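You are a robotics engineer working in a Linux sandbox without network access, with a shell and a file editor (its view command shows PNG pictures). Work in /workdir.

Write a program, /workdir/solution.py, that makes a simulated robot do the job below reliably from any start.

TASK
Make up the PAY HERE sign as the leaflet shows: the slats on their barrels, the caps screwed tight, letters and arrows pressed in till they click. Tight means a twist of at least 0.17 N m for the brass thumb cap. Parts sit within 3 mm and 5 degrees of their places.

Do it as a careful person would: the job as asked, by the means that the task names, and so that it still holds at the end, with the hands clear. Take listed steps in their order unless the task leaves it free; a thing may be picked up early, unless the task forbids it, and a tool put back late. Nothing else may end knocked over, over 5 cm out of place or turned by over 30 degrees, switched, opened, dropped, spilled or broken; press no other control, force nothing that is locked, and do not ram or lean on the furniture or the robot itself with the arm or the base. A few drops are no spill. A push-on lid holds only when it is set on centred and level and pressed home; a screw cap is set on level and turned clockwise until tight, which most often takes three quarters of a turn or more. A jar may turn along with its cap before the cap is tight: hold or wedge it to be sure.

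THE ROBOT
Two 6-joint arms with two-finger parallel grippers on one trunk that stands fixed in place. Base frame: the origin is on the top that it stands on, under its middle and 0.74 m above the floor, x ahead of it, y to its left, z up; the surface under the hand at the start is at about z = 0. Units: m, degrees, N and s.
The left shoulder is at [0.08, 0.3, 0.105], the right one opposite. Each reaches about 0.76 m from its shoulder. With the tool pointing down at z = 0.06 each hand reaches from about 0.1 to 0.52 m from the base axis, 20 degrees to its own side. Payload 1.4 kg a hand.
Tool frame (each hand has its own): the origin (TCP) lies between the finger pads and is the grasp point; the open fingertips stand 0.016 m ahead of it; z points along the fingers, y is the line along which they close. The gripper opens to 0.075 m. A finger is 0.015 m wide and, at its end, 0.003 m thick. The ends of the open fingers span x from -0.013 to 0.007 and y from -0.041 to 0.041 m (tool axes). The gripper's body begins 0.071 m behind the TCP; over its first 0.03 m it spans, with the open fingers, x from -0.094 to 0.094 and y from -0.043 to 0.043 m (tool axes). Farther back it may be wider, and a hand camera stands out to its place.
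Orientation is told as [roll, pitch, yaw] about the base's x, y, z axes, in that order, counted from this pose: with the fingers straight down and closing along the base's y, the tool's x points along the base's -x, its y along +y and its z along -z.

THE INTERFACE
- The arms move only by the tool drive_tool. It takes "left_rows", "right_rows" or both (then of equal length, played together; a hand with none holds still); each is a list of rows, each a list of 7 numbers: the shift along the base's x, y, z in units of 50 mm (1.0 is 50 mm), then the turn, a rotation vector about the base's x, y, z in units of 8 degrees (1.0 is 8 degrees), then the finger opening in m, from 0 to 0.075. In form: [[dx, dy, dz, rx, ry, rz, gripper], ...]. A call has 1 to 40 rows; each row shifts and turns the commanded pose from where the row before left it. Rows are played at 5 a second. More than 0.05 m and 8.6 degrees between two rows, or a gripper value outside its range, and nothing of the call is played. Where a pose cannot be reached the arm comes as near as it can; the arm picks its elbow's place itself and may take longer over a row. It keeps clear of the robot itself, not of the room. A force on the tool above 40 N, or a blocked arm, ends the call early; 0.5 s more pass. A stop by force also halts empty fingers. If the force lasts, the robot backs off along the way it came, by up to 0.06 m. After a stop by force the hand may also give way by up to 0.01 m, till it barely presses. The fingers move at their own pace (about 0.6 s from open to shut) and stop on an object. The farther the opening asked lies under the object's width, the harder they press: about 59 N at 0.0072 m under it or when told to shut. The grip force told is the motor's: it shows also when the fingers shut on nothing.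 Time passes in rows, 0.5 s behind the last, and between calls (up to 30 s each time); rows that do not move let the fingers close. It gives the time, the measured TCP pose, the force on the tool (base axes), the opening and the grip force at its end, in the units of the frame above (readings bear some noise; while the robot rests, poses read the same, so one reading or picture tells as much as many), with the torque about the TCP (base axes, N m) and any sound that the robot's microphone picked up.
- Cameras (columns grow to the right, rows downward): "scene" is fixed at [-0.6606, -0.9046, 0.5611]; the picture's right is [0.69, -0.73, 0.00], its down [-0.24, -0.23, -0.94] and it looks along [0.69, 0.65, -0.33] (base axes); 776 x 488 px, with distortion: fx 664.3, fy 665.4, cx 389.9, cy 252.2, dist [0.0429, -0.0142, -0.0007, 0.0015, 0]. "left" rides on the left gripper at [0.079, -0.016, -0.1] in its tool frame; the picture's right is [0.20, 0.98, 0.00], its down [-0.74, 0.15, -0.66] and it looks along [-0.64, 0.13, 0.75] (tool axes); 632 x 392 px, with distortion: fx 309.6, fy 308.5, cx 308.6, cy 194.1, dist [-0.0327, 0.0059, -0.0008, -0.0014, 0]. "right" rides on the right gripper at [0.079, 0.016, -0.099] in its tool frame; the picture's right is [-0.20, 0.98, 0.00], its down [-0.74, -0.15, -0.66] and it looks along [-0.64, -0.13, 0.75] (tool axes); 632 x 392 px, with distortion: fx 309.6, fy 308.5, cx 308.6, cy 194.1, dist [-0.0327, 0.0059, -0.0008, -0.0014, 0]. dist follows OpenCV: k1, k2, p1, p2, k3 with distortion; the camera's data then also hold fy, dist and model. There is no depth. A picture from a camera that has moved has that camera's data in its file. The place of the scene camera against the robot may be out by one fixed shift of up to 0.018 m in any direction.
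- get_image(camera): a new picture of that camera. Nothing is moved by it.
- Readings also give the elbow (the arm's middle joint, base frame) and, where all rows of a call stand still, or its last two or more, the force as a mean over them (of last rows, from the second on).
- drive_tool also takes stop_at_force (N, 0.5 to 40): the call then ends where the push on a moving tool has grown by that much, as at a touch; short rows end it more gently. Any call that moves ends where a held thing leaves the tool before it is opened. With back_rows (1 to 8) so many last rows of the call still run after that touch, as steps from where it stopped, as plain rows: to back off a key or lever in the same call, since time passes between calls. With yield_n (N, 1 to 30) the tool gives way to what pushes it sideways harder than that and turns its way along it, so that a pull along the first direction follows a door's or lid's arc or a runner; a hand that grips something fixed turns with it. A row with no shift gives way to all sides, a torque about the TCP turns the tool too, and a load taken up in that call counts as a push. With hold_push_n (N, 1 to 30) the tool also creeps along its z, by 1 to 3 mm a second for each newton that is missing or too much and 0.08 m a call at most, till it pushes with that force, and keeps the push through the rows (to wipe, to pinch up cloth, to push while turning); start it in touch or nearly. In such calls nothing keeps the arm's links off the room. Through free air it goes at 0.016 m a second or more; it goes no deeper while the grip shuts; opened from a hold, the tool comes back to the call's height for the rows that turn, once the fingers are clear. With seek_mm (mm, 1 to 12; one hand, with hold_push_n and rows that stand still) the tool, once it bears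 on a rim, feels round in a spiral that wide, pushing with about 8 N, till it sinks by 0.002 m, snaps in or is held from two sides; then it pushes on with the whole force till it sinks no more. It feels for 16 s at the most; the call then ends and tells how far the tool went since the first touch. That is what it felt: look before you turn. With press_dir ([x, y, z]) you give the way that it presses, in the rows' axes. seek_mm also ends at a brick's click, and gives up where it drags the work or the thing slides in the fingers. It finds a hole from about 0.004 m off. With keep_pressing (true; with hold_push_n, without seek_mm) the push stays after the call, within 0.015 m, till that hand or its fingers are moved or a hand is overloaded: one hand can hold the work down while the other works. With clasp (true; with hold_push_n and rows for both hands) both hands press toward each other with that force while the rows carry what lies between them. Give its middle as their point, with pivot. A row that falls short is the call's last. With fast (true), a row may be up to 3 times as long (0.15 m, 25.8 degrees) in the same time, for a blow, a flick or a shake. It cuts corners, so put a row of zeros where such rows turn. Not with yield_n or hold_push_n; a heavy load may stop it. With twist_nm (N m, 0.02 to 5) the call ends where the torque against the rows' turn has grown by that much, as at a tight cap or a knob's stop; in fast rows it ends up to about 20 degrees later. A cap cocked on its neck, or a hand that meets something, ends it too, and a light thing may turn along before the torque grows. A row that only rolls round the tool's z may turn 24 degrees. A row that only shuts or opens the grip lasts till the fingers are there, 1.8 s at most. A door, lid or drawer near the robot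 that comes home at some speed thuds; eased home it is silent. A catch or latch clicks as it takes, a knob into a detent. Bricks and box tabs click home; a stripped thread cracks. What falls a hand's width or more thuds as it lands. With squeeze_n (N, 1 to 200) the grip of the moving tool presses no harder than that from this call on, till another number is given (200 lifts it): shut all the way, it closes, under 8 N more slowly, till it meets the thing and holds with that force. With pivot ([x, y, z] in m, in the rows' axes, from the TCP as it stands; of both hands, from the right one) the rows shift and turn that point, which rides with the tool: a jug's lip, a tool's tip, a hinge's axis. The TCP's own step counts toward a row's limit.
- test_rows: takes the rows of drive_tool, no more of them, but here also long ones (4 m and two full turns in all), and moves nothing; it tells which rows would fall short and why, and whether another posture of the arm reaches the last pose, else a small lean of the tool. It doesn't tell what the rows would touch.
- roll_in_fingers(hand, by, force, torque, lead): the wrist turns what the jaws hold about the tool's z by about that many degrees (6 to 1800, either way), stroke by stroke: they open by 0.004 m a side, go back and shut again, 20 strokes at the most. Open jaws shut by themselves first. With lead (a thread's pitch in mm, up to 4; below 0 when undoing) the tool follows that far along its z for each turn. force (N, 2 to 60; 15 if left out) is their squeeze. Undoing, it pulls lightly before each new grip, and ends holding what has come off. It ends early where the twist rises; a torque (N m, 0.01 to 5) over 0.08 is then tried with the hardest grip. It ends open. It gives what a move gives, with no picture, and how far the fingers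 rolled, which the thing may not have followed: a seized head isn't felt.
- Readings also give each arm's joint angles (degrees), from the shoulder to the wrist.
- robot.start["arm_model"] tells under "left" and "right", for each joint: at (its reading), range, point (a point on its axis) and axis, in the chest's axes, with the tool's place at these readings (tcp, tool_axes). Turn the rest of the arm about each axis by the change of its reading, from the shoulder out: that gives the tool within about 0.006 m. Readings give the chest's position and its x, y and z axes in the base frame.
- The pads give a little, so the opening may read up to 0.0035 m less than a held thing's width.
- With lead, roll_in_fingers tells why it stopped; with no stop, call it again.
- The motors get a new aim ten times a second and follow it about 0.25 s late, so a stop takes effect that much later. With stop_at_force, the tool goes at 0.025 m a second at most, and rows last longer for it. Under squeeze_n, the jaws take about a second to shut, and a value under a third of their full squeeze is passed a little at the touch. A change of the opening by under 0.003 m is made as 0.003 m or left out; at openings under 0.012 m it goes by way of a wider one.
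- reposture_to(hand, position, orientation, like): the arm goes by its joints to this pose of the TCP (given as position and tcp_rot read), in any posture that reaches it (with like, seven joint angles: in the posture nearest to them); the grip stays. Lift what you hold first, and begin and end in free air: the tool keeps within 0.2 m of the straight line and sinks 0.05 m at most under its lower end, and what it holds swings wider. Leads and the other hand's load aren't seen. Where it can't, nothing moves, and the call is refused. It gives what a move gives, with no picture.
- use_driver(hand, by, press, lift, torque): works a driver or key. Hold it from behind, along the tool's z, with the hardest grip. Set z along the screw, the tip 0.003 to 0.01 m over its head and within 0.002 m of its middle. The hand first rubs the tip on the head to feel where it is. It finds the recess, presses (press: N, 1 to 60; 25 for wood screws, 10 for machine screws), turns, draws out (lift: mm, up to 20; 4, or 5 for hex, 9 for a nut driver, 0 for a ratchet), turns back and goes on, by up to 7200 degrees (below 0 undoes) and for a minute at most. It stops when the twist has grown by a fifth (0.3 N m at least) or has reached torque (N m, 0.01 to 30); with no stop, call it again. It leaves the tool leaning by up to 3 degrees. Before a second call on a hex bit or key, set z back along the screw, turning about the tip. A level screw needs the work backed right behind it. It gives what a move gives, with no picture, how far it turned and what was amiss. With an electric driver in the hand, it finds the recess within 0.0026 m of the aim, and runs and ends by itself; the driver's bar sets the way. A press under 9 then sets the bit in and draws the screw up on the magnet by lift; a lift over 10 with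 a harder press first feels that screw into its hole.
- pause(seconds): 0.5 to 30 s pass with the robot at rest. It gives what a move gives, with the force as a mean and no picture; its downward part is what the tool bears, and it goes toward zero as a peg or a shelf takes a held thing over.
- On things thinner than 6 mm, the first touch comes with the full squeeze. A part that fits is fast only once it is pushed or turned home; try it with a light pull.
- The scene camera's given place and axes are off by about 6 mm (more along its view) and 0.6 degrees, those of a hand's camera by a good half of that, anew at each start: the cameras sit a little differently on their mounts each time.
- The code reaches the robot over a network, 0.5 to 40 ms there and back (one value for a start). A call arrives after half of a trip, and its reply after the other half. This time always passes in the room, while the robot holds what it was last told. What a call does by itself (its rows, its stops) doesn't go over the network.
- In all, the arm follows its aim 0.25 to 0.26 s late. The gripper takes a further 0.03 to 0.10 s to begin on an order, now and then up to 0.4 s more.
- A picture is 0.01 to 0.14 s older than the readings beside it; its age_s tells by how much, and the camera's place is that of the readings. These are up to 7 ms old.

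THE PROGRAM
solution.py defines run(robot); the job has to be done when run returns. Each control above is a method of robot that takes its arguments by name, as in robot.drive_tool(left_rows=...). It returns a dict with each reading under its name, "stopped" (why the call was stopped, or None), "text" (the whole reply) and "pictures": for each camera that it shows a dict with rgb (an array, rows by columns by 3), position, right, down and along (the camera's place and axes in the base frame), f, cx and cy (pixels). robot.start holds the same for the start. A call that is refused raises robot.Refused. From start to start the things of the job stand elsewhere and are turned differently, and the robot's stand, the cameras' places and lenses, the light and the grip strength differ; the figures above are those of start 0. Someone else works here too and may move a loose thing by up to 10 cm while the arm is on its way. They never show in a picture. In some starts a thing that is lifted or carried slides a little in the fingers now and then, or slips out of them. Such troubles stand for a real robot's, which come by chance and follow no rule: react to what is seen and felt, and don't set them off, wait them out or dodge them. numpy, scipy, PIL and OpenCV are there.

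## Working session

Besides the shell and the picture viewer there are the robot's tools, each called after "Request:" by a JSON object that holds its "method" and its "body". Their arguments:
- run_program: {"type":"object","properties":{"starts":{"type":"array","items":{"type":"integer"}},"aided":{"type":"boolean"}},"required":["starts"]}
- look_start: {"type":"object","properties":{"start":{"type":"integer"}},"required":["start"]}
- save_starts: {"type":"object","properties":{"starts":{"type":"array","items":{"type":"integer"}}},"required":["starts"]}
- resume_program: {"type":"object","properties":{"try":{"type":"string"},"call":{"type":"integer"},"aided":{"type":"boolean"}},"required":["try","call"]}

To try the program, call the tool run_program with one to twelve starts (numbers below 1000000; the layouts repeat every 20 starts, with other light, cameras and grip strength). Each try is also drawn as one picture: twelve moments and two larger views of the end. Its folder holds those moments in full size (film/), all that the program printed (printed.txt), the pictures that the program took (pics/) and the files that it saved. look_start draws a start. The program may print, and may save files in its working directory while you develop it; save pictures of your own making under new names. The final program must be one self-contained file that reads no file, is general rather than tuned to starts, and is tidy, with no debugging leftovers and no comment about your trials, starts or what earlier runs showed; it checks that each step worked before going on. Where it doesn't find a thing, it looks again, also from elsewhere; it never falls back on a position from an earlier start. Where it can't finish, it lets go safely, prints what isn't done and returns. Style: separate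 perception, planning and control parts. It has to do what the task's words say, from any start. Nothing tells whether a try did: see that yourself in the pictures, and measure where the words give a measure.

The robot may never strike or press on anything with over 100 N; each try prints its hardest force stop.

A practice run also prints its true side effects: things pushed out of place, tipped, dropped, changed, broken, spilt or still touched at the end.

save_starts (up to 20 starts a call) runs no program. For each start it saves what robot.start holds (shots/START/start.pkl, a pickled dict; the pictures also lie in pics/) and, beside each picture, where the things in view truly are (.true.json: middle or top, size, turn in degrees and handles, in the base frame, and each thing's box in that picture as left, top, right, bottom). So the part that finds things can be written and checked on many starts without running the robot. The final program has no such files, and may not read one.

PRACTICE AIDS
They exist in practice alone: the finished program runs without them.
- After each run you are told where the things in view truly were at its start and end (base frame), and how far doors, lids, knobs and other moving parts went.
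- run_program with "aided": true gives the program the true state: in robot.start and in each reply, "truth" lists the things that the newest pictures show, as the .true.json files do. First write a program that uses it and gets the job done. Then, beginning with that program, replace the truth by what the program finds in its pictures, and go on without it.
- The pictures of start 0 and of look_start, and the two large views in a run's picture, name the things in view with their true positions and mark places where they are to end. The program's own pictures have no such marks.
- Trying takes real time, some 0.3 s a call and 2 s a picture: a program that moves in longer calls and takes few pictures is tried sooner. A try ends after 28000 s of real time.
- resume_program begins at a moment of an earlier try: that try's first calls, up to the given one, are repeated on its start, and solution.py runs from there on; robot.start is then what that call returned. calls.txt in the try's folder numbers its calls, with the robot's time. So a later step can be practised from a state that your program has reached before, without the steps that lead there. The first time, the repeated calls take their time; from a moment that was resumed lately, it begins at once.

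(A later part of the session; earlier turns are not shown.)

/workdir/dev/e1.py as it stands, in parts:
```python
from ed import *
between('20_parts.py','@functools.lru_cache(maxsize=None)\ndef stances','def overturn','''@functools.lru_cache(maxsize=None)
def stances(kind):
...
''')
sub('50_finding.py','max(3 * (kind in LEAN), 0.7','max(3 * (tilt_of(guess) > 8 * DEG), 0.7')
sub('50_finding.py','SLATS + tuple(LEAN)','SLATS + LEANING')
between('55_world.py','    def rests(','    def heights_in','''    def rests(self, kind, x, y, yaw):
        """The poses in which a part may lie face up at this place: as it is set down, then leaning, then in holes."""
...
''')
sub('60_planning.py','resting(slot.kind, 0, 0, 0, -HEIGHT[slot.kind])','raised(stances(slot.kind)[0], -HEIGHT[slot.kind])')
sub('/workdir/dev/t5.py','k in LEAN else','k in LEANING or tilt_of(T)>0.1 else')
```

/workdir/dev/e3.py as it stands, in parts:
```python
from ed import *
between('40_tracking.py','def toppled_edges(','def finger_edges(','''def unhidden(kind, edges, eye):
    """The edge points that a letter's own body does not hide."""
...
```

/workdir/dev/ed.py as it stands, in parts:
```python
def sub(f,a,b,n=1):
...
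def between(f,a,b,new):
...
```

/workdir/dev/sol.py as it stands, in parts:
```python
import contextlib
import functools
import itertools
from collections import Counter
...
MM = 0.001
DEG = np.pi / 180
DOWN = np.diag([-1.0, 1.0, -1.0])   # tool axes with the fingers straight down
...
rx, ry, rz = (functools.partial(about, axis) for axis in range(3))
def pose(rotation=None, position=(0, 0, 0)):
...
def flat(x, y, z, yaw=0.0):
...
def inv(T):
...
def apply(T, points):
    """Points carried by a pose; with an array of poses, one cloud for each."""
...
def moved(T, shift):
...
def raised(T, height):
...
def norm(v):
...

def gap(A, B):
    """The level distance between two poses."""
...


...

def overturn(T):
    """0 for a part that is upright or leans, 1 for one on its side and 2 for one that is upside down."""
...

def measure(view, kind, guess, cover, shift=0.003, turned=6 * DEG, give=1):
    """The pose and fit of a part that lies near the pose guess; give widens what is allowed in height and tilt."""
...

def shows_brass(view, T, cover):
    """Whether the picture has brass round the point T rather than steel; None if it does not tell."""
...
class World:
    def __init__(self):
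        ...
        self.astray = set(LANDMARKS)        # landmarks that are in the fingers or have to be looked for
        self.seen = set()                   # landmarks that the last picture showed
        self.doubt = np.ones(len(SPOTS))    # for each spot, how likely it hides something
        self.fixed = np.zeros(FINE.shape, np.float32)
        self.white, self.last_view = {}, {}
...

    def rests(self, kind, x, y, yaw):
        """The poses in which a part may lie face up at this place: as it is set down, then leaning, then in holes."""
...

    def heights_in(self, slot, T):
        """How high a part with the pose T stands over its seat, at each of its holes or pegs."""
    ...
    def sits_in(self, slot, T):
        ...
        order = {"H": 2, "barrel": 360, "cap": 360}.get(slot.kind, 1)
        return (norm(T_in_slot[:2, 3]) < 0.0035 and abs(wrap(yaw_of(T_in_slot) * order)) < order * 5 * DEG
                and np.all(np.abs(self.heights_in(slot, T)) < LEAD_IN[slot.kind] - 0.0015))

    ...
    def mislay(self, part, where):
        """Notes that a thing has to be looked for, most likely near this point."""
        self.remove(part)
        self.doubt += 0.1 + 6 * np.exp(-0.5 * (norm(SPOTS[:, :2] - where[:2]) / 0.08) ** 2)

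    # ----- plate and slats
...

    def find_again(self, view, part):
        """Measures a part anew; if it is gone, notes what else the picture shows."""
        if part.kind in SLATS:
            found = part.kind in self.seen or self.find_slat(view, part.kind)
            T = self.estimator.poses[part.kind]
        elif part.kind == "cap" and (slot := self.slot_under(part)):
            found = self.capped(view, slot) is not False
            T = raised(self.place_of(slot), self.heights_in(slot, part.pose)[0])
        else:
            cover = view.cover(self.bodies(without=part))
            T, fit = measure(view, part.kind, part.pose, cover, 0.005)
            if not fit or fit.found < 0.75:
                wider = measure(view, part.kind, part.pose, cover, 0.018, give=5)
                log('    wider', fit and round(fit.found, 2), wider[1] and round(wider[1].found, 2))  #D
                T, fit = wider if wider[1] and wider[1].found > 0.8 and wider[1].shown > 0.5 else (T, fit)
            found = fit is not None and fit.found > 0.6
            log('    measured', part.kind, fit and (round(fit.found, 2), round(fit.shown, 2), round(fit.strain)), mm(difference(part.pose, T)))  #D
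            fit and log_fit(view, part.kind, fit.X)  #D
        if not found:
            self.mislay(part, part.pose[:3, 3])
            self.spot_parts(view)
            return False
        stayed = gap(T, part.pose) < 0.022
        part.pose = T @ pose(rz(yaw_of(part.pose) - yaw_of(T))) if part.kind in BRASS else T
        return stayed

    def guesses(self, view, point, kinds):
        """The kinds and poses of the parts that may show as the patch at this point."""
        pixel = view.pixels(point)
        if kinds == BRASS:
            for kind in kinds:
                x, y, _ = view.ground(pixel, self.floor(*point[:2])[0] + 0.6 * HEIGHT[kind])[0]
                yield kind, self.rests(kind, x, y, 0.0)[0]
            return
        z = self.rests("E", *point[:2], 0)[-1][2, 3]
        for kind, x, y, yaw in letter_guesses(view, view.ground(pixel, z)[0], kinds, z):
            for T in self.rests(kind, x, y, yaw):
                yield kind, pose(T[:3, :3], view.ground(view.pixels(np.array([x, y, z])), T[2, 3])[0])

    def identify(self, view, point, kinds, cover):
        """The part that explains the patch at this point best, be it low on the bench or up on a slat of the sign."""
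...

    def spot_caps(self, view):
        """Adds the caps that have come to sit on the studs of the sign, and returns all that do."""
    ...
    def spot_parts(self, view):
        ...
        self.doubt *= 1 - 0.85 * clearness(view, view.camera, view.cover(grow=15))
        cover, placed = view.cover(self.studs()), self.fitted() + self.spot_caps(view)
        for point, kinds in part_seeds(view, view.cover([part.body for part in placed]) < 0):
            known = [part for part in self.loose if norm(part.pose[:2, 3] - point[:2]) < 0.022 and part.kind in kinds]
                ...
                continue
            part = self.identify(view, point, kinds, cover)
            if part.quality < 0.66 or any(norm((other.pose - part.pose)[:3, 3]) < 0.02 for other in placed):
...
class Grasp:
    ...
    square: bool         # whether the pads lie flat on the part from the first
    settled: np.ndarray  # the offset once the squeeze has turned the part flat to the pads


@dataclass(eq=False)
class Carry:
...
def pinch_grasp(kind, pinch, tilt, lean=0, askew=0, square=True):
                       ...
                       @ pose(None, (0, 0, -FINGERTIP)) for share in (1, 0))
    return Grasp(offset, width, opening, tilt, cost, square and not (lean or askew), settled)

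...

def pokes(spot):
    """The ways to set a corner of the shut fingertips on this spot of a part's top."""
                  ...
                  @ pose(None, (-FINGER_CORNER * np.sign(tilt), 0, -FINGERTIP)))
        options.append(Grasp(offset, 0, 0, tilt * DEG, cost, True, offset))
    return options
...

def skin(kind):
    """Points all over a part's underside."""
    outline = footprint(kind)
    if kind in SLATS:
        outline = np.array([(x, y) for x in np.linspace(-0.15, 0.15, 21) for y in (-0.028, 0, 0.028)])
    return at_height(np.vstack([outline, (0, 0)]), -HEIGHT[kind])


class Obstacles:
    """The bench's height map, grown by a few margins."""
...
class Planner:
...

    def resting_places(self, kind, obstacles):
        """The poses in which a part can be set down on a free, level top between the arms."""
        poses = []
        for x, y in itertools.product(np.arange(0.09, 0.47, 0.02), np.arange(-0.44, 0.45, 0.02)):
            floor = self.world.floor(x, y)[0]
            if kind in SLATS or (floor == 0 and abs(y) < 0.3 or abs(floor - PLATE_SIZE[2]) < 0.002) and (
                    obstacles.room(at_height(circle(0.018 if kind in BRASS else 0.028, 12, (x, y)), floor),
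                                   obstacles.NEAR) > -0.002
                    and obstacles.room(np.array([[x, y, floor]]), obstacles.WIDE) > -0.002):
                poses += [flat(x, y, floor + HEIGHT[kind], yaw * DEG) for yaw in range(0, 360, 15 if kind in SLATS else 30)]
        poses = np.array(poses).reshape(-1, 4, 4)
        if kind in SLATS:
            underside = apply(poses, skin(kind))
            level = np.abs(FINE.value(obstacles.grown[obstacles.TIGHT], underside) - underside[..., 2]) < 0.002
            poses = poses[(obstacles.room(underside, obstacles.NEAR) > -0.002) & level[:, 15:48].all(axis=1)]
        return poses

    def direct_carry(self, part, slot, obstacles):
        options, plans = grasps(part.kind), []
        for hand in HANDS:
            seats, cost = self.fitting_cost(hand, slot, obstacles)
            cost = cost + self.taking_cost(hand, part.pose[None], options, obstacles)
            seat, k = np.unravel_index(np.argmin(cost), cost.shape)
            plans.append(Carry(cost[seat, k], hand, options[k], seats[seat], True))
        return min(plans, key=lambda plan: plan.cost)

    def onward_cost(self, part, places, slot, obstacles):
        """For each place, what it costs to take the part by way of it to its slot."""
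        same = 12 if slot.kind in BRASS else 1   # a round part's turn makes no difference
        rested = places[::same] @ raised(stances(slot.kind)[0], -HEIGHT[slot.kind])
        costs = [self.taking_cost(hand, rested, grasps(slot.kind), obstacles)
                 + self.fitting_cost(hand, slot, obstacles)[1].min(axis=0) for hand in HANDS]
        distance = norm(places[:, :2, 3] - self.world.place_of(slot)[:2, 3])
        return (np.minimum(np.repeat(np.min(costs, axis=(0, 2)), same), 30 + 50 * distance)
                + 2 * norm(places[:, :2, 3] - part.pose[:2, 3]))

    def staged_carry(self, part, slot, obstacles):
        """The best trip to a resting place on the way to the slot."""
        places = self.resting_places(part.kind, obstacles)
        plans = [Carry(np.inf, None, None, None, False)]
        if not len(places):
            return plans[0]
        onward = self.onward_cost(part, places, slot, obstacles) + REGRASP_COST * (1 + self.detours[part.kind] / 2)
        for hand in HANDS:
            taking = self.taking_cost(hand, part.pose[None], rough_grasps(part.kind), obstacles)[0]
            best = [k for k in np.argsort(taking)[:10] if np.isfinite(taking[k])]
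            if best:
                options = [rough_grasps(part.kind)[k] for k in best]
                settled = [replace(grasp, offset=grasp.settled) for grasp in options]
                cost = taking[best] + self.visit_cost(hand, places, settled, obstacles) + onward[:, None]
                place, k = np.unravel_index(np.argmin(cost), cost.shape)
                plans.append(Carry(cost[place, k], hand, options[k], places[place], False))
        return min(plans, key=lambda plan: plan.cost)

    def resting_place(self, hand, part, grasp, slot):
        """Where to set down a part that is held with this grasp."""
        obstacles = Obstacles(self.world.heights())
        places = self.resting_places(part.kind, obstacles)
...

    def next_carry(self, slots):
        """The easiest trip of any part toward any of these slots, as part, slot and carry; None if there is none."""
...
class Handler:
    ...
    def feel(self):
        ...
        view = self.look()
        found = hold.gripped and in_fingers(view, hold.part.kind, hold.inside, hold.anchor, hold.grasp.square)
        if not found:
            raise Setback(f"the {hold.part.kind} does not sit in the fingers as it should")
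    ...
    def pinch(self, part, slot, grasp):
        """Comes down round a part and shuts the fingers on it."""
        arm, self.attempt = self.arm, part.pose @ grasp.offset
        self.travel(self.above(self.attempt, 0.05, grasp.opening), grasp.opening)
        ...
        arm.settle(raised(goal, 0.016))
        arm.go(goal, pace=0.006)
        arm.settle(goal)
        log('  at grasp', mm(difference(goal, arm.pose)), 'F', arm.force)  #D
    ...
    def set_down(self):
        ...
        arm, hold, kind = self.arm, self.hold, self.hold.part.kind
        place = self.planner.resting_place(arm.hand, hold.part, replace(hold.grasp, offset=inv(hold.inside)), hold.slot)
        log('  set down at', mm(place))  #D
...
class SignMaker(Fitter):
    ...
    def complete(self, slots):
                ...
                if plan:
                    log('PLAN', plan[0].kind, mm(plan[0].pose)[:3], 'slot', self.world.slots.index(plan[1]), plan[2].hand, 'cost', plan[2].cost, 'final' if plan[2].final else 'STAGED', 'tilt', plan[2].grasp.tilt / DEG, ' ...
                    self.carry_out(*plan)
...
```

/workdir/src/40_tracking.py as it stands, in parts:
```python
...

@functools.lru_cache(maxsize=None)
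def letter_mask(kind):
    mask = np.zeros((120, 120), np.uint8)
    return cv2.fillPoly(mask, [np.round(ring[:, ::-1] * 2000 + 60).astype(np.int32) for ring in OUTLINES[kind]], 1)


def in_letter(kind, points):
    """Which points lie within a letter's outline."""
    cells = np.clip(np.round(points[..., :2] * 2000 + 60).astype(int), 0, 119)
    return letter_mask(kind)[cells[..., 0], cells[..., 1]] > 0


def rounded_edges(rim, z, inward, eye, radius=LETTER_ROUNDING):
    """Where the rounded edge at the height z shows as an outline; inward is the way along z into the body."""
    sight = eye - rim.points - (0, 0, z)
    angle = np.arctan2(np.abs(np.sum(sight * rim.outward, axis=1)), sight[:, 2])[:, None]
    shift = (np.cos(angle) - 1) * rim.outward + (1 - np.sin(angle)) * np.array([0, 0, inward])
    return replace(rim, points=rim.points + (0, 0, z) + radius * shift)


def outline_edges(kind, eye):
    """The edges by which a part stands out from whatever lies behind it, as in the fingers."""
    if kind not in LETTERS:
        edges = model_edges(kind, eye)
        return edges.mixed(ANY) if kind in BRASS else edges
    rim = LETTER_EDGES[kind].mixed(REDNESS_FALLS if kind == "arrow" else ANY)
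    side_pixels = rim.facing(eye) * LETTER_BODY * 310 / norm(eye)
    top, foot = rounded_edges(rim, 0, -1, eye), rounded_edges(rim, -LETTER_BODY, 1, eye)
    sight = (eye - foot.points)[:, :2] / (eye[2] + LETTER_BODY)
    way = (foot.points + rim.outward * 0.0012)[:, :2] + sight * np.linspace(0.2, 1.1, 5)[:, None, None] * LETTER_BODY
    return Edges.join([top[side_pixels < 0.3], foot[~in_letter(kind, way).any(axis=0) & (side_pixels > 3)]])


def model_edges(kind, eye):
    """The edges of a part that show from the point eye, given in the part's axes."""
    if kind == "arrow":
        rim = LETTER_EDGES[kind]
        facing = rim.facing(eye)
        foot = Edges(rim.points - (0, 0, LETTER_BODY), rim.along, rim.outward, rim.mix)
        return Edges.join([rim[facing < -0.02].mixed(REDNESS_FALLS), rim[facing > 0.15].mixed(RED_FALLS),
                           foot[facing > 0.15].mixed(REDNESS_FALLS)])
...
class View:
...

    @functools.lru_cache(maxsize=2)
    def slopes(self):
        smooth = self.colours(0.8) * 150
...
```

```bash
cd /workdir/dev; cat > e4.py <<'E'
from ed import *
# ---------- geometry, parts
sub('10_geometry.py','''def gap(A, B):''','''def angle_between(A, B):
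    return float(norm(difference(A, B)[3:]))


def gap(A, B):''')
sub('20_parts.py','''def overturn(T):''','''def flipped(kind, T):
    """The pose in which a symmetrical part fills the same space, but with its face and its underside swapped."""
    return T @ pose((rx if kind == "E" else ry)(np.pi), (0, 0, corners(kind)[:, 2].min()))


def likest(kind, T, other):
    """Of the poses in which a part is just as in the pose T, the one that is nearest to the other pose."""
    if kind == "barrel" and T[:3, 2] @ other[:3, 2] < -0.5:
        T = flipped(kind, T)
    spin = yaw_of(inv(T) @ other)
    return T @ pose(rz(spin if kind in BRASS else np.pi * (kind == "H" and abs(spin) > np.pi / 2)))


def overturn(T):''')
sub('40_tracking.py','''    @functools.lru_cache(maxsize=2)
    def slopes''','''    def softened(self, blur):
        view = copy.copy(self)
        view.rgb = cv2.GaussianBlur(self.rgb, (0, 0), blur)
        return view

    @functools.lru_cache(maxsize=2)
    def slopes''')
sub('10_geometry.py','import contextlib\n','import contextlib\nimport copy\n')
# ---------- finding
between('50_finding.py','def measure(','def shows_brass','''def stance_guesses(view, kind, pixel, floor, cover, count=5):
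    """The poses, in any stance on a top of this height, whose edges agree best with the picture round this pixel."""
    per_mm = MM * view.focal[0] / norm(view.ground(pixel, floor + 0.015)[0] - view.camera[:3, 3])
    soft, matches = view.softened(1.2 * per_mm), []
    for stance in stances(kind):
        heights = apply(stance, corners(kind))[:, 2]
        x, y, _ = view.ground(pixel, floor + (heights.mean() + heights.max()) / 2)[0]
        for yaw in np.arange(0, 360, 12 if kind in LETTERS or overturn(stance) == 1 else 360) * DEG:
            poses = inv(view.camera) @ jiggled(flat(x, y, floor, yaw), 0.016, 0.002) @ stance
            matches.append(best_match(soft, functools.partial(toppled_edges, kind, stance[2, :3]), poses, cover, 4 / per_mm))
    return [view.camera @ X for X, _ in sorted(matches, key=lambda match: -match[1])[:count]]


def measure(view, kind, guess, cover, shift=0.003, give=1):
    """The pose and fit of a part that lies near the pose guess; give widens what is allowed in height and tilt."""
    on_slat = kind in BRASS and guess[2, 3] > PLATE_SIZE[2] + SLAT_TOP   # brass mirrors the wood
    edges_from = (functools.partial(toppled_edges, kind, guess[2, :3]) if overturn(guess) else
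                  functools.partial(outline_edges if on_slat else model_edges, kind))
    level = pose(guess[:3, :3].T, middle_of(kind))
    pace = max(1.3 * norm((guess - view.camera)[:3, 3]) / view.focal[0], shift / 10)
    yaws = np.arange(-6, 7, 3) * DEG if kind in LETTERS or overturn(guess) == 1 else (0,)
    start, _ = best_match(view, edges_from, inv(view.camera) @ jiggled(guess @ level, shift, pace, yaws) @ inv(level), cover)
    lever = adjoint(level) * spread(5, 0.6 * give, (2.6 if tilt_of(guess) > 8 * DEG else 0.7) * give ** 0.4, 8)
    fit = fit_edges(view, edges_from, start, lever @ lever.T, cover, (3, 2, 1.5) if give == 1 else (5, 3, 2, 1.5))
    return (view.camera @ fit.X, fit) if fit else (guess, None)


def underside_evidence(view, kind, T, cover):
    """How strongly the picture speaks for or against the pegs or the hole that would show in the pose T."""
    X = inv(view.camera) @ T
    edges = underside_edges(kind, inv(X)[:3, 3])
    edges = edges[view.shows(cover, apply(X, edges.points))]
    if len(edges) < 4:
        return 0.0
    pixels, normals = view.trace(edges, X)
    contrast = np.median(edge_search(view, pixels, normals, edges.mix, 1.5)[1]) / np.median(norm(view.sample(view.colours(2), pixels)))
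    return float(np.log(np.clip(contrast / (5.5 if kind in BRASS else 3), 0.4, 4))) * len(edges) / 20


def right_way_round(view, kind, T, cover):
    """The pose T, or the one with face and underside swapped if the picture speaks for that."""
    other = flipped(kind, T)
    if kind in ("P", "R", "barrel") or underside_evidence(view, kind, other, cover) < underside_evidence(view, kind, T, cover) + 0.15:
        return T
    log('    flipped', kind, tilt_of(other) / DEG, underside_evidence(view, kind, other, cover), underside_evidence(view, kind, T, cover))  #D
    return measure(view, kind, other, cover, give=5)[0]


''')
# ---------- world
between('55_world.py','    def rests(','    def heights_in','''    def floors_behind(self, view, pixel):
        """The heights of the tops on which a part may lie that shows at this pixel."""
        return {round(self.floor(*view.ground(pixel, z)[0, :2] + aside)[0], 3)
                for z in (0.015, PLATE_SIZE[2] + SLAT_TOP + 0.012) for aside in circle(0.01, 4)}

    def rests(self, kind, x, y, yaw):
        """The poses in which a part commonly lies at this place."""
        floor, holed = self.floor(x, y, kind)
        poses = [stances(kind)[0]] + [flat(0, 0, HEIGHT[kind])] * (kind in LEANING) + [flat(0, 0, LETTER_BODY)] * (holed and kind in LETTERS)
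        return [pose(rz(yaw) @ T[:3, :3], (x, y, floor + T[2, 3])) for T in poses]

''')
sub('55_world.py','''order * 5 * DEG
                and np.all''','''order * 5 * DEG
                and tilt_of(T_in_slot) < 12 * DEG and np.all''')
between('55_world.py','    def find_again(','    def guesses(','''    def find_again(self, view, part):
        """Measures a part anew and tells whether it lies as it did; if it is gone, notes what else the picture shows."""
        if part.kind in SLATS:
            found = part.kind in self.seen or self.find_slat(view, part.kind)
            T = self.estimator.poses[part.kind]
        elif part.kind == "cap" and (slot := self.slot_under(part)):
            found = self.capped(view, slot) is not False
            T = raised(self.place_of(slot), self.heights_in(slot, part.pose)[0])
        else:
            T, found = self.measured(view, part)
        if not found:
            self.mislay(part, part.pose[:3, 3])
            self.spot_parts(view)
            return False
        T, before = likest(part.kind, T, part.pose), part.pose
        part.pose = T
        return gap(T, before) < 0.022 and angle_between(T, before) < 18 * DEG

    def measured(self, view, part):
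        """The pose of a small part near where it was, and whether the picture bears it out."""
        cover = view.cover(self.bodies(without=part))
        T, fit = measure(view, part.kind, part.pose, cover, 0.005)
        log('    near', part.kind, fit and (round(fit.found, 2), round(fit.shown, 2), round(fit.strain)))  #D
        if not fit or fit.found < 0.8:
            pixel = view.pixels(apply(part.pose, middle_of(part.kind)))
            others = [measure(view, part.kind, part.pose, cover, 0.018, give=5), self.in_any_stance(view, part.kind, pixel, cover)]
            log('    wider', *[(round(quality(f), 2), round(tilt_of(S) / DEG)) for S, f in others])  #D
            T, fit = max([(T, fit)] + [other for other in others if quality(other[1]) > max(0.6, quality(fit) + 0.06)],
                         key=lambda option: quality(option[1]))
        log('    measured', part.kind, fit and (round(fit.found, 2), round(fit.shown, 2), round(fit.strain)), mm(difference(part.pose, T)))  #D
        fit and log_fit(view, part.kind, fit.X)  #D
        found = fit is not None and fit.found > 0.6
        return right_way_round(view, part.kind, T, cover) if found else T, found

    def in_any_stance(self, view, kind, pixel, cover):
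        """The best pose and fit of a part that shows at this pixel and may have toppled."""
        options = [measure(view, kind, guess, cover, give=give) for floor in self.floors_behind(view, pixel)
                   for guess in stance_guesses(view, kind, pixel, floor, cover) for give in (1, 5)]
        return max(options, key=lambda option: quality(option[1]))

''')
between('55_world.py','    def identify(','    def spot_caps','''    def identify(self, view, point, kinds, cover, toppled):
        """The part that explains the patch at this point best, be it low on the bench or up on a slat of the sign.
        Parts of the kinds toppled may lie in any stance."""
        high = view.ground(view.pixels(point), PLATE_SIZE[2] + SLAT_TOP + 0.012)[0]
        points = [point] + [high] * bool(self.floor(*high[:2])[0] > SLAT_TOP)
        options = [(kind, *measure(view, kind, guess, cover, 0.006 if kind in BRASS else 0.003))
                   for point in points for kind, guess in self.guesses(view, point, kinds)]
        if all(quality(fit) < 0.9 for *_, fit in options):
            options += [(kind, *self.in_any_stance(view, kind, view.pixels(point), cover)) for kind in toppled & set(kinds)]
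        kind, T, fit = max(options, key=lambda option: quality(option[2]), default=(None, None, None))
        return Part(kind, right_way_round(view, kind, T, cover) if kind in toppled else T, quality(fit))

''')
sub('55_world.py','''        cover, placed = view.cover(self.studs()), self.fitted() + self.spot_caps(view)
''','''        cover, placed = view.cover(self.studs()), self.fitted() + self.spot_caps(view)
''')
sub('55_world.py','self.identify(view, point, kinds, cover)','self.identify(view, point, kinds, cover, self.missing() & self.mislaid)')
sub('55_world.py','''        self.seen = set()                   # landmarks that the last picture showed
''','''        self.seen = set()                   # landmarks that the last picture showed
        self.mislaid = set()                # the kinds of which a part has been lost sight of
''')
sub('55_world.py','''        self.remove(part)
        self.doubt +=''','''        self.remove(part)
        self.mislaid.add(part.kind)
        self.doubt +=''')
# ---------- planning
sub('60_planning.py','''    settled: np.ndarray  # the offset once the squeeze has turned the part flat to the pads
''','''    settled: np.ndarray  # the offset once the squeeze has turned the part flat to the pads
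    laid: np.ndarray     # how the part is to stand over a resting place as it is let go
    rest: np.ndarray     # and how it then comes to rest
''')
sub('60_planning.py','square and not (lean or askew), settled)','square and not (lean or askew), settled, laid(kind, (0, 0, -1)), stances(kind)[0])')
sub('60_planning.py','cost, True, offset))','cost, True, offset, None, None))')
sub('60_planning.py','''def pokes(spot):''','''@functools.lru_cache(maxsize=None)
def slanting_grasps(kind):
    """Grasps across a part's sides from any direction, on points of its outline that lie about opposite each other."""
    ring = footprint(kind)
    outline = np.vstack([np.linspace(a, b, 12) for a, b in zip(ring, np.roll(ring, -1, axis=0))])
    options = []
    for heading, level in itertools.product(np.arange(0, 360, 7.5) * DEG, (0,) if kind in BRASS else np.arange(-20, 21, 4) * MM):
        along, across = (outline @ rz(heading)[:2, :2]).T
        along, across = along[along < level + 0.008], across[along < level + 0.008]
        if along.min(initial=1) > level - 0.002:
            continue
        miss = sum(np.abs(along[np.abs(across - end) < 0.0006] - level).min() for end in (across.min(), across.max()))
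        width, middle = np.ptp(across), pose(rz(heading)) @ pose(None, (level, (across.min() + across.max()) / 2, middle_of(kind)[2]))
        if miss < 0.3 * width and width < 0.056:
            cost = 20 * miss / width + 100 * norm(middle[:3, 3] - middle_of(kind))
            for slant, reach, roll in itertools.product(np.arange(0, 181, 5) * DEG, (0.0, 0.003, 0.006), (0, np.pi)):
                offset = middle @ pose(ry(-slant) @ DOWN @ rz(roll)) @ pose(None, (0, 0, reach - FINGERTIP))
                options.append(Grasp(offset, width, round(width / 0.002) * 0.002 + 0.015, slant, cost + 3 - 500 * reach, False, offset, None, None))
    return options


def awkwardness(options, T):
    """For each grasp, what it costs to have the hand on a part that lies as T on a bare top at the height 0."""
    tools = T @ np.array([grasp.offset for grasp in options])
    cost, openings = np.full(len(options), np.inf), np.array([grasp.opening for grasp in options])
    tilt, lean = np.arccos(np.clip(-tools[:, 2, 2], -1, 1)) / DEG, np.abs(np.arcsin(np.clip(tools[:, 2, 1], -1, 1))) / DEG
    for opening in np.unique(openings):
        chosen = (openings == opening) & (tilt < 55) & (lean < 26)
        room = apply(tools[chosen], np.vstack([gripper_points(hand, opening) for hand in HANDS]))[..., 2].min(axis=1, initial=1)
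        cost[chosen] = np.where(room > 0.0015, 6 * np.exp(-np.abs(room) / 0.002), np.inf)
    return cost + (tilt / 25) ** 3 + lean / 5 + (lean / 12) ** 2


def next_stances(kind, down):
    """Where a toppled part may be turned to: its downward direction as it is let go, its rest, and a cost for what is left to do."""
    def direction(azimuth, tilt):
        return rz(azimuth) @ ry(-tilt * DEG) @ (0, 0, -1)

    azimuth = np.arctan2(down[1], down[0])
    if overturn(laid(kind, down)) == 1:
        short = 21 if kind == "barrel" else 32
        return [(direction(azimuth, abs(end - share * short)), stances(kind)[0], 3 * share)
                for share in (0.5, 0.75, 1) for end in (0, 180)[:1 + (kind == "barrel")]]
    edges = [-T[2, :3] for T in stances(kind) if abs(T[2, 2]) < 0.1 and kind in LETTERS and steadiness(kind, T) > 14 * DEG]
    azimuths = [np.arctan2(y, x) for x, y, _ in edges] or np.arange(0, 360, 15) * DEG
    return [(direction(azimuth, 90 + short), laid(kind, direction(azimuth, 90)), short / 2) for azimuth in azimuths for short in (3, 9)]


def turning_grasps(kind, T, stay):
    """The grasps that turn a part that has toppled into the pose T toward upright; with stay, also those that only move it."""
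    down, options = -T[2, :3], slanting_grasps(kind)
    present = laid(kind, down)
    taking = awkwardness(options, present)
    options, taking = list(itertools.compress(options, np.isfinite(taking))), taking[np.isfinite(taking)]
    result = []
    for aim, rest, extra in next_stances(kind, down) + [(down, present, 1.5 * REGRASP_COST)] * stay:
        release = laid(kind, aim)
        costs = taking + awkwardness(options, release) + extra + [grasp.cost for grasp in options] if options else []
        result += [replace(options[k], cost=costs[k], laid=release, rest=rest) for k in np.argsort(costs)[:120] if np.isfinite(costs[k])]
    return sorted(result, key=lambda grasp: grasp.cost)


def pokes(spot):''')
between('60_planning.py','def skin(','class Obstacles','''def skin(kind):
    """Points all over a slat's underside, or all round a small part."""
    if kind in SLATS:
        return np.array([(x, y, -HEIGHT[kind]) for x in np.linspace(-0.15, 0.15, 21) for y in (-0.028, 0, 0.028)])
    return np.vstack([at_height(np.vstack([footprint(kind), (0, 0)]), z) for z in (0, -HEIGHT[kind])])


''')
between('60_planning.py','    def resting_places(','    def direct_carry','''    def resting_places(self, kind, obstacles):
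        """Poses on the free, level tops between the arms, over which a part can be set down."""
        poses = []
        for x, y in itertools.product(np.arange(0.09, 0.47, 0.02), np.arange(-0.44, 0.45, 0.02)):
            floor = self.world.floor(x, y)[0]
            if kind in SLATS or (floor == 0 and abs(y) < 0.3 or abs(floor - PLATE_SIZE[2]) < 0.002) and (
                    obstacles.room(at_height(circle(0.018 if kind in BRASS else 0.028, 12, (x, y)), floor),
                                   obstacles.NEAR) > -0.002
                    and obstacles.room(np.array([[x, y, floor]]), obstacles.WIDE) > -0.002):
                poses += [flat(x, y, floor, yaw * DEG) for yaw in range(0, 360, 15 if kind in SLATS else 30)]
        poses = np.array(poses).reshape(-1, 4, 4)
        if kind in SLATS:
            underside = apply(raised(poses, HEIGHT[kind]), skin(kind))
            level = np.abs(FINE.value(obstacles.grown[obstacles.TIGHT], underside) - underside[..., 2]) < 0.002
            poses = poses[(obstacles.room(underside, obstacles.NEAR) > -0.002) & level[:, 15:48].all(axis=1)]
        return poses

''')
between('60_planning.py','    def direct_carry(','    def next_carry','''    def direct_carry(self, part, slot, obstacles):
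        options, plans = grasps(part.kind), []
        for hand in HANDS:
            seats, cost = self.fitting_cost(hand, slot, obstacles)
            cost = cost + self.taking_cost(hand, part.pose[None], options, obstacles) + (np.inf if overturn(part.pose) else 0)
            seat, k = np.unravel_index(np.argmin(cost), cost.shape)
            plans.append(Carry(cost[seat, k], hand, options[k], seats[seat], True))
        return min(plans, key=lambda plan: plan.cost)

    def onward_cost(self, part, places, rest, slot, obstacles):
        """For each place, what it costs to go on from there with a part that has come to this rest."""
        if overturn(rest):
            options = turning_grasps(part.kind, rest, stay=False)[:60:2]
            same, costs = 1, [self.taking_cost(hand, places @ rest, options, obstacles) if options else np.full((len(places), 1), np.inf)
                              for hand in HANDS]
        else:
            same = 12 if slot.kind in BRASS else 1   # a round part's turn makes no difference
            costs = [self.taking_cost(hand, places[::same] @ rest, grasps(slot.kind), obstacles)
                     + self.fitting_cost(hand, slot, obstacles)[1].min(axis=0) for hand in HANDS]
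        distance = norm(places[:, :2, 3] - self.world.place_of(slot)[:2, 3])
        return (np.minimum(np.repeat(np.min(costs, axis=(0, 2)), same), 30 + 50 * distance)
                + 2 * norm(places[:, :2, 3] - part.pose[:2, 3]))

    def laying_cost(self, hand, places, options, obstacles):
        """For each place and each grasp, the cost of setting the part down there."""
        return self.visit_cost(hand, places, [replace(grasp, offset=grasp.laid @ grasp.settled) for grasp in options], obstacles)

    def staged_carry(self, part, slot, obstacles):
        """The best trip to a resting place on the way to the slot."""
        places = self.resting_places(part.kind, obstacles)
        choice = turning_grasps(part.kind, part.pose, stay=True) if overturn(part.pose) else rough_grasps(part.kind)
        plans, onward = [Carry(np.inf, None, None, None, False)], {}
        for hand in HANDS if len(places) and choice else ():
            taking = self.taking_cost(hand, part.pose[None], choice, obstacles)[0]
            best = [k for k in np.argsort(taking)[:10] if np.isfinite(taking[k])]
            for k in best:
                grasp = choice[k]
                if grasp.rest.tobytes() not in onward:
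                    onward[grasp.rest.tobytes()] = self.onward_cost(part, places, grasp.rest, slot, obstacles)
                cost = taking[k] + self.laying_cost(hand, places, [grasp], obstacles)[:, 0] + onward[grasp.rest.tobytes()]
                plans.append(Carry(cost.min() + REGRASP_COST * (1 + self.detours[part.kind] / 2), hand, grasp, places[np.argmin(cost)], False))
        return min(plans, key=lambda plan: plan.cost)

    def resting_place(self, hand, part, grasp, slot):
        """Where to set down a part that is held with this grasp; for want of a free place, where it was."""
        obstacles = Obstacles(self.world.heights())
        places = self.resting_places(part.kind, obstacles)
        if len(places):
            cost = self.laying_cost(hand, places, [grasp], obstacles)[:, 0] + self.onward_cost(part, places, grasp.rest, slot, obstacles)
            if np.isfinite(cost.min()):
                return places[np.argmin(cost)]
        return part.pose @ inv(grasp.laid)

''')
# ---------- skills
sub('80_skills.py','''        found = hold.gripped and in_fingers(view, hold.part.kind, hold.inside, hold.anchor, hold.grasp.square)
''','''        found = hold.gripped and ((hold.inside, False) if overturn(hold.part.pose) else
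                                  in_fingers(view, hold.part.kind, hold.inside, hold.anchor, hold.grasp.square))
''')
between('80_skills.py','''        arm, self.attempt = self.arm, part.pose @ grasp.offset''','''        arm.go(goal, pace=0.006)
        arm.settle(goal)''','''        def before(height):
            """The tool's pose so high over the grasp, with the part still midway between the fingers' planes."""
            across = (part.pose @ grasp.settled)[:3, 1]
            return moved(part.pose @ grasp.offset, height * ((0, 0, 1) - across * across[2]) / (1 - across[2] ** 2))

        arm, self.attempt = self.arm, before(0)
        clear = max(0.019, part.body[:, 2].max() - apply(self.attempt, (0, 0, FINGERTIP))[2] + 0.006 * (part.kind not in SLATS))
        self.travel(self.above(self.attempt, clear + 0.031, grasp.opening), grasp.opening)
        self.relocate(part)
        arm.go(before(clear))
        self.relocate(part)
        goal = before(0)
        arm.settle(before(clear - 0.003))
''')
between('80_skills.py','''        place = self.planner.resting_place(''','''        log('  set down at\'''','''        site = self.planner.resting_place(arm.hand, hold.part, replace(hold.grasp, settled=inv(hold.inside)), hold.slot)
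        place = site @ hold.grasp.laid
''')
sub('80_skills.py','''        self.release(self.world.rests(kind, *hold.pose[:2, 3], yaw_of(hold.pose))[0])
''','''        reached = hold.pose @ inv(hold.grasp.laid)
        self.release(flat(*reached[:2, 3], site[2, 3], yaw_of(reached)) @ hold.grasp.rest)
''')
sub('90_job.py',"'' if plan[2].grasp.square else 'ROUGH')","'' if plan[2].grasp.square else 'ROUGH', *(['TURN', tilt_of(plan[0].pose) / DEG, tilt_of(plan[2].grasp.laid) / DEG] if overturn(plan[0].pose) else []))")
E
python3 e4.py; cd ..; python3 build.py; cd dev; cat > t25.py <<'E'
from sol import *
import time
for k in BRASS+LETTERS:
    t=time.time(); print(k,len(slanting_grasps(k)),'%.1fs'%(time.time()-t))
    for S in stances(k):
        if not overturn(S): continue
        t=time.time(); G=turning_grasps(k,S,False); g=G[0] if G else None
        print('   ',round(tilt_of(S)/DEG),round(np.arctan2(-S[2,1],-S[2,0])/DEG),len(G),'%.1fs'%(time.time()-t),g and 'cost %.1f w %.0f pick %.0f lay %.0f (part %.0f) tipz %.0f/%.0f'%(g.cost,g.width*1000,180-tilt_of(S@g.offset)/DEG,180-tilt_of(g.laid@g.offset)/DEG,tilt_of(g.laid)/DEG,apply(S@g.offset,(0,0,FINGERTIP))[2]*1000,apply(g.laid@g.offset,(0,0,FINGERTIP))[2]*1000))
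E
python3 t25.py
```

```text
barrel 10656 0.2s
    90 0 318 0.0s cost 10.6 w 20 pick 35 lay 34 (part 21) tipz 8/10
cap 10656 0.2s
    90 0 305 0.0s cost 7.3 w 25 pick 30 lay 28 (part 32) tipz 7/7
    180 0 1160 0.1s cost 16.6 w 25 pick 45 lay 42 (part 93) tipz 7/13
arrow 34188 0.7s
    55 -140 360 0.1s cost 6.1 w 33 pick 20 lay 19 (part 16) tipz 19/13
    55 -40 360 0.1s cost 6.1 w 33 pick 20 lay 19 (part 16) tipz 19/13
    90 -140 360 0.0s cost 10.4 w 33 pick 30 lay 28 (part 32) tipz 21/17
    90 25 360 0.0s cost 12.1 w 26 pick 30 lay 28 (part 32) tipz 21/17
    90 90 360 0.0s cost 7.8 w 34 pick 30 lay 28 (part 32) tipz 17/16
    90 155 360 0.0s cost 12.1 w 26 pick 30 lay 28 (part 32) tipz 21/17
    90 -40 360 0.0s cost 10.4 w 33 pick 30 lay 28 (part 32) tipz 21/17
    180 0 646 0.1s cost 18.6 w 34 pick 40 lay 47 (part 93) tipz 6/22
P 46398 1.0s
    90 -180 360 0.1s cost 7.1 w 27 pick 30 lay 28 (part 32) tipz 15/16
    90 90 360 0.0s cost 8.3 w 32 pick 30 lay 28 (part 32) tipz 9/13
    90 34 360 0.0s cost 13.6 w 33 pick 30 lay 28 (part 32) tipz 31/22
    90 -41 360 0.0s cost 10.5 w 49 pick 30 lay 28 (part 32) tipz 9/11
    180 0 416 0.1s cost 17.9 w 27 pick 40 lay 47 (part 93) tipz 6/20
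A 42624 0.9s
    53 163 360 0.1s cost 5.8 w 47 pick 18 lay 19 (part 16) tipz 8/9
    63 -90 360 0.0s cost 11.6 w 38 pick 18 lay 21 (part 24) tipz 4/12
    90 -90 360 0.0s cost 18.7 w 30 pick 33 lay 30 (part 32) tipz 16/16
    90 90 360 0.0s cost 10.0 w 38 pick 30 lay 28 (part 32) tipz 37/26
    90 17 360 0.0s cost 10.6 w 47 pick 30 lay 28 (part 32) tipz 7/11
    90 163 360 0.0s cost 10.7 w 47 pick 30 lay 28 (part 32) tipz 7/10
    180 0 372 0.1s cost 20.6 w 47 pick 40 lay 41 (part 99) tipz 6/13
Y 33522 0.7s
    58 -17 360 0.0s cost 6.8 w 47 pick 18 lay 24 (part 16) tipz 7/10
    59 -163 360 0.0s cost 7.0 w 47 pick 19 lay 24 (part 16) tipz 7/10
    63 90 360 0.0s cost 6.0 w 10 pick 23 lay 24 (part 16) tipz 28/16
    90 90 348 0.0s cost 8.9 w 10 pick 30 lay 28 (part 32) tipz 29/22
    90 -17 360 0.0s cost 11.7 w 47 pick 30 lay 28 (part 32) tipz 6/10
    90 -90 360 0.0s cost 9.9 w 37 pick 30 lay 28 (part 32) tipz 37/27
    90 -163 360 0.0s cost 11.7 w 47 pick 30 lay 28 (part 32) tipz 6/10
    180 0 206 0.1s cost 19.7 w 10 pick 40 lay 47 (part 93) tipz 6/34
H 53280 1.2s
    90 0 360 0.1s cost 7.1 w 44 pick 30 lay 28 (part 32) tipz 19/18
    90 -180 360 0.1s cost 7.1 w 44 pick 30 lay 28 (part 32) tipz 19/18
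    90 -90 360 0.1s cost 8.6 w 33 pick 30 lay 28 (part 32) tipz 17/16
    90 90 360 0.1s cost 8.6 w 33 pick 30 lay 28 (part 32) tipz 17/16
    180 0 902 0.1s cost 17.9 w 44 pick 40 lay 47 (part 93) tipz 6/25
E 42624 0.9s
    90 0 360 0.0s cost 6.4 w 44 pick 30 lay 28 (part 32) tipz 13/13
    90 -180 360 0.0s cost 6.9 w 44 pick 30 lay 28 (part 32) tipz 13/15
    90 90 360 0.1s cost 9.3 w 29 pick 30 lay 28 (part 32) tipz 33/25
    90 -90 360 0.1s cost 9.3 w 29 pick 30 lay 28 (part 32) tipz 33/25
    180 0 808 0.1s cost 17.2 w 44 pick 40 lay 47 (part 93) tipz 6/19
R 53946 1.1s
    90 3 360 0.1s cost 8.0 w 44 pick 30 lay 28 (part 32) tipz 19/16
    90 -180 360 0.1s cost 7.5 w 44 pick 30 lay 28 (part 32) tipz 16/16
    90 -90 360 0.1s cost 8.1 w 32 pick 30 lay 28 (part 32) tipz 25/21
    90 90 360 0.0s cost 10.6 w 34 pick 30 lay 28 (part 32) tipz 37/27
    90 59 360 0.0s cost 11.0 w 43 pick 30 lay 28 (part 32) tipz 24/16
    180 0 662 0.1s cost 18.3 w 44 pick 40 lay 47 (part 93) tipz 6/21
```

```bash
cd /workdir; ls; wc -l src/*.py; ls dev; ls runs | tail -20
```

```text
build.py
dev
mk.py
pics
runs
shots
solution.py
src
start0
tmp
tools_montage.py
   156 src/10_geometry.py
   135 src/20_parts.py
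    79 src/30_arm.py
   430 src/40_tracking.py
   134 src/45_estimator.py
   391 src/50_finding.py
   396 src/55_world.py
   411 src/60_planning.py
   141 src/70_arms.py
   211 src/80_skills.py
   207 src/85_fitting.py
    79 src/90_job.py
  2770 total
__pycache__
b2.py
b3.py
ba.py
batch.py
calls.py
drops.py
e1.py
e2.py
e3.py
e4.py
ed.py
exp1.py
exp2.py
exp3.py
exp4.py
exp_survey.py
fingerfit.py
kin.py
lg.sh
mock.py
modelfit.py
moves.py
ortho.py
rec.py
sfm.py
show.py
showc.py
slips.py
sm.py
snap.py
sol.py
t1.py
t10.py
t11.py
t12.py
t13.py
t14.py
t15.py
t16.py
t17.py
t18.py
t19.py
t2.py
t20.py
t21.py
t22.py
t23.py
t24.py
t25.py
t3.py
t4.py
t5.py
t6.py
t7.py
t8.py
t9.py
tail_drop.py
tail_letters.py
tail_log.py
tail_rec.py
tk.sh
tr.py
util.py
014_start18
014_start19
015_start12
015_start14
015_start16
016_start20
016_start21
016_start22
016_start23
016_start24
016_start25
016_start26
016_start27
016_start28
016_start29
017_start13
017_start2
017_start4
017_start7
sol_009.py
```

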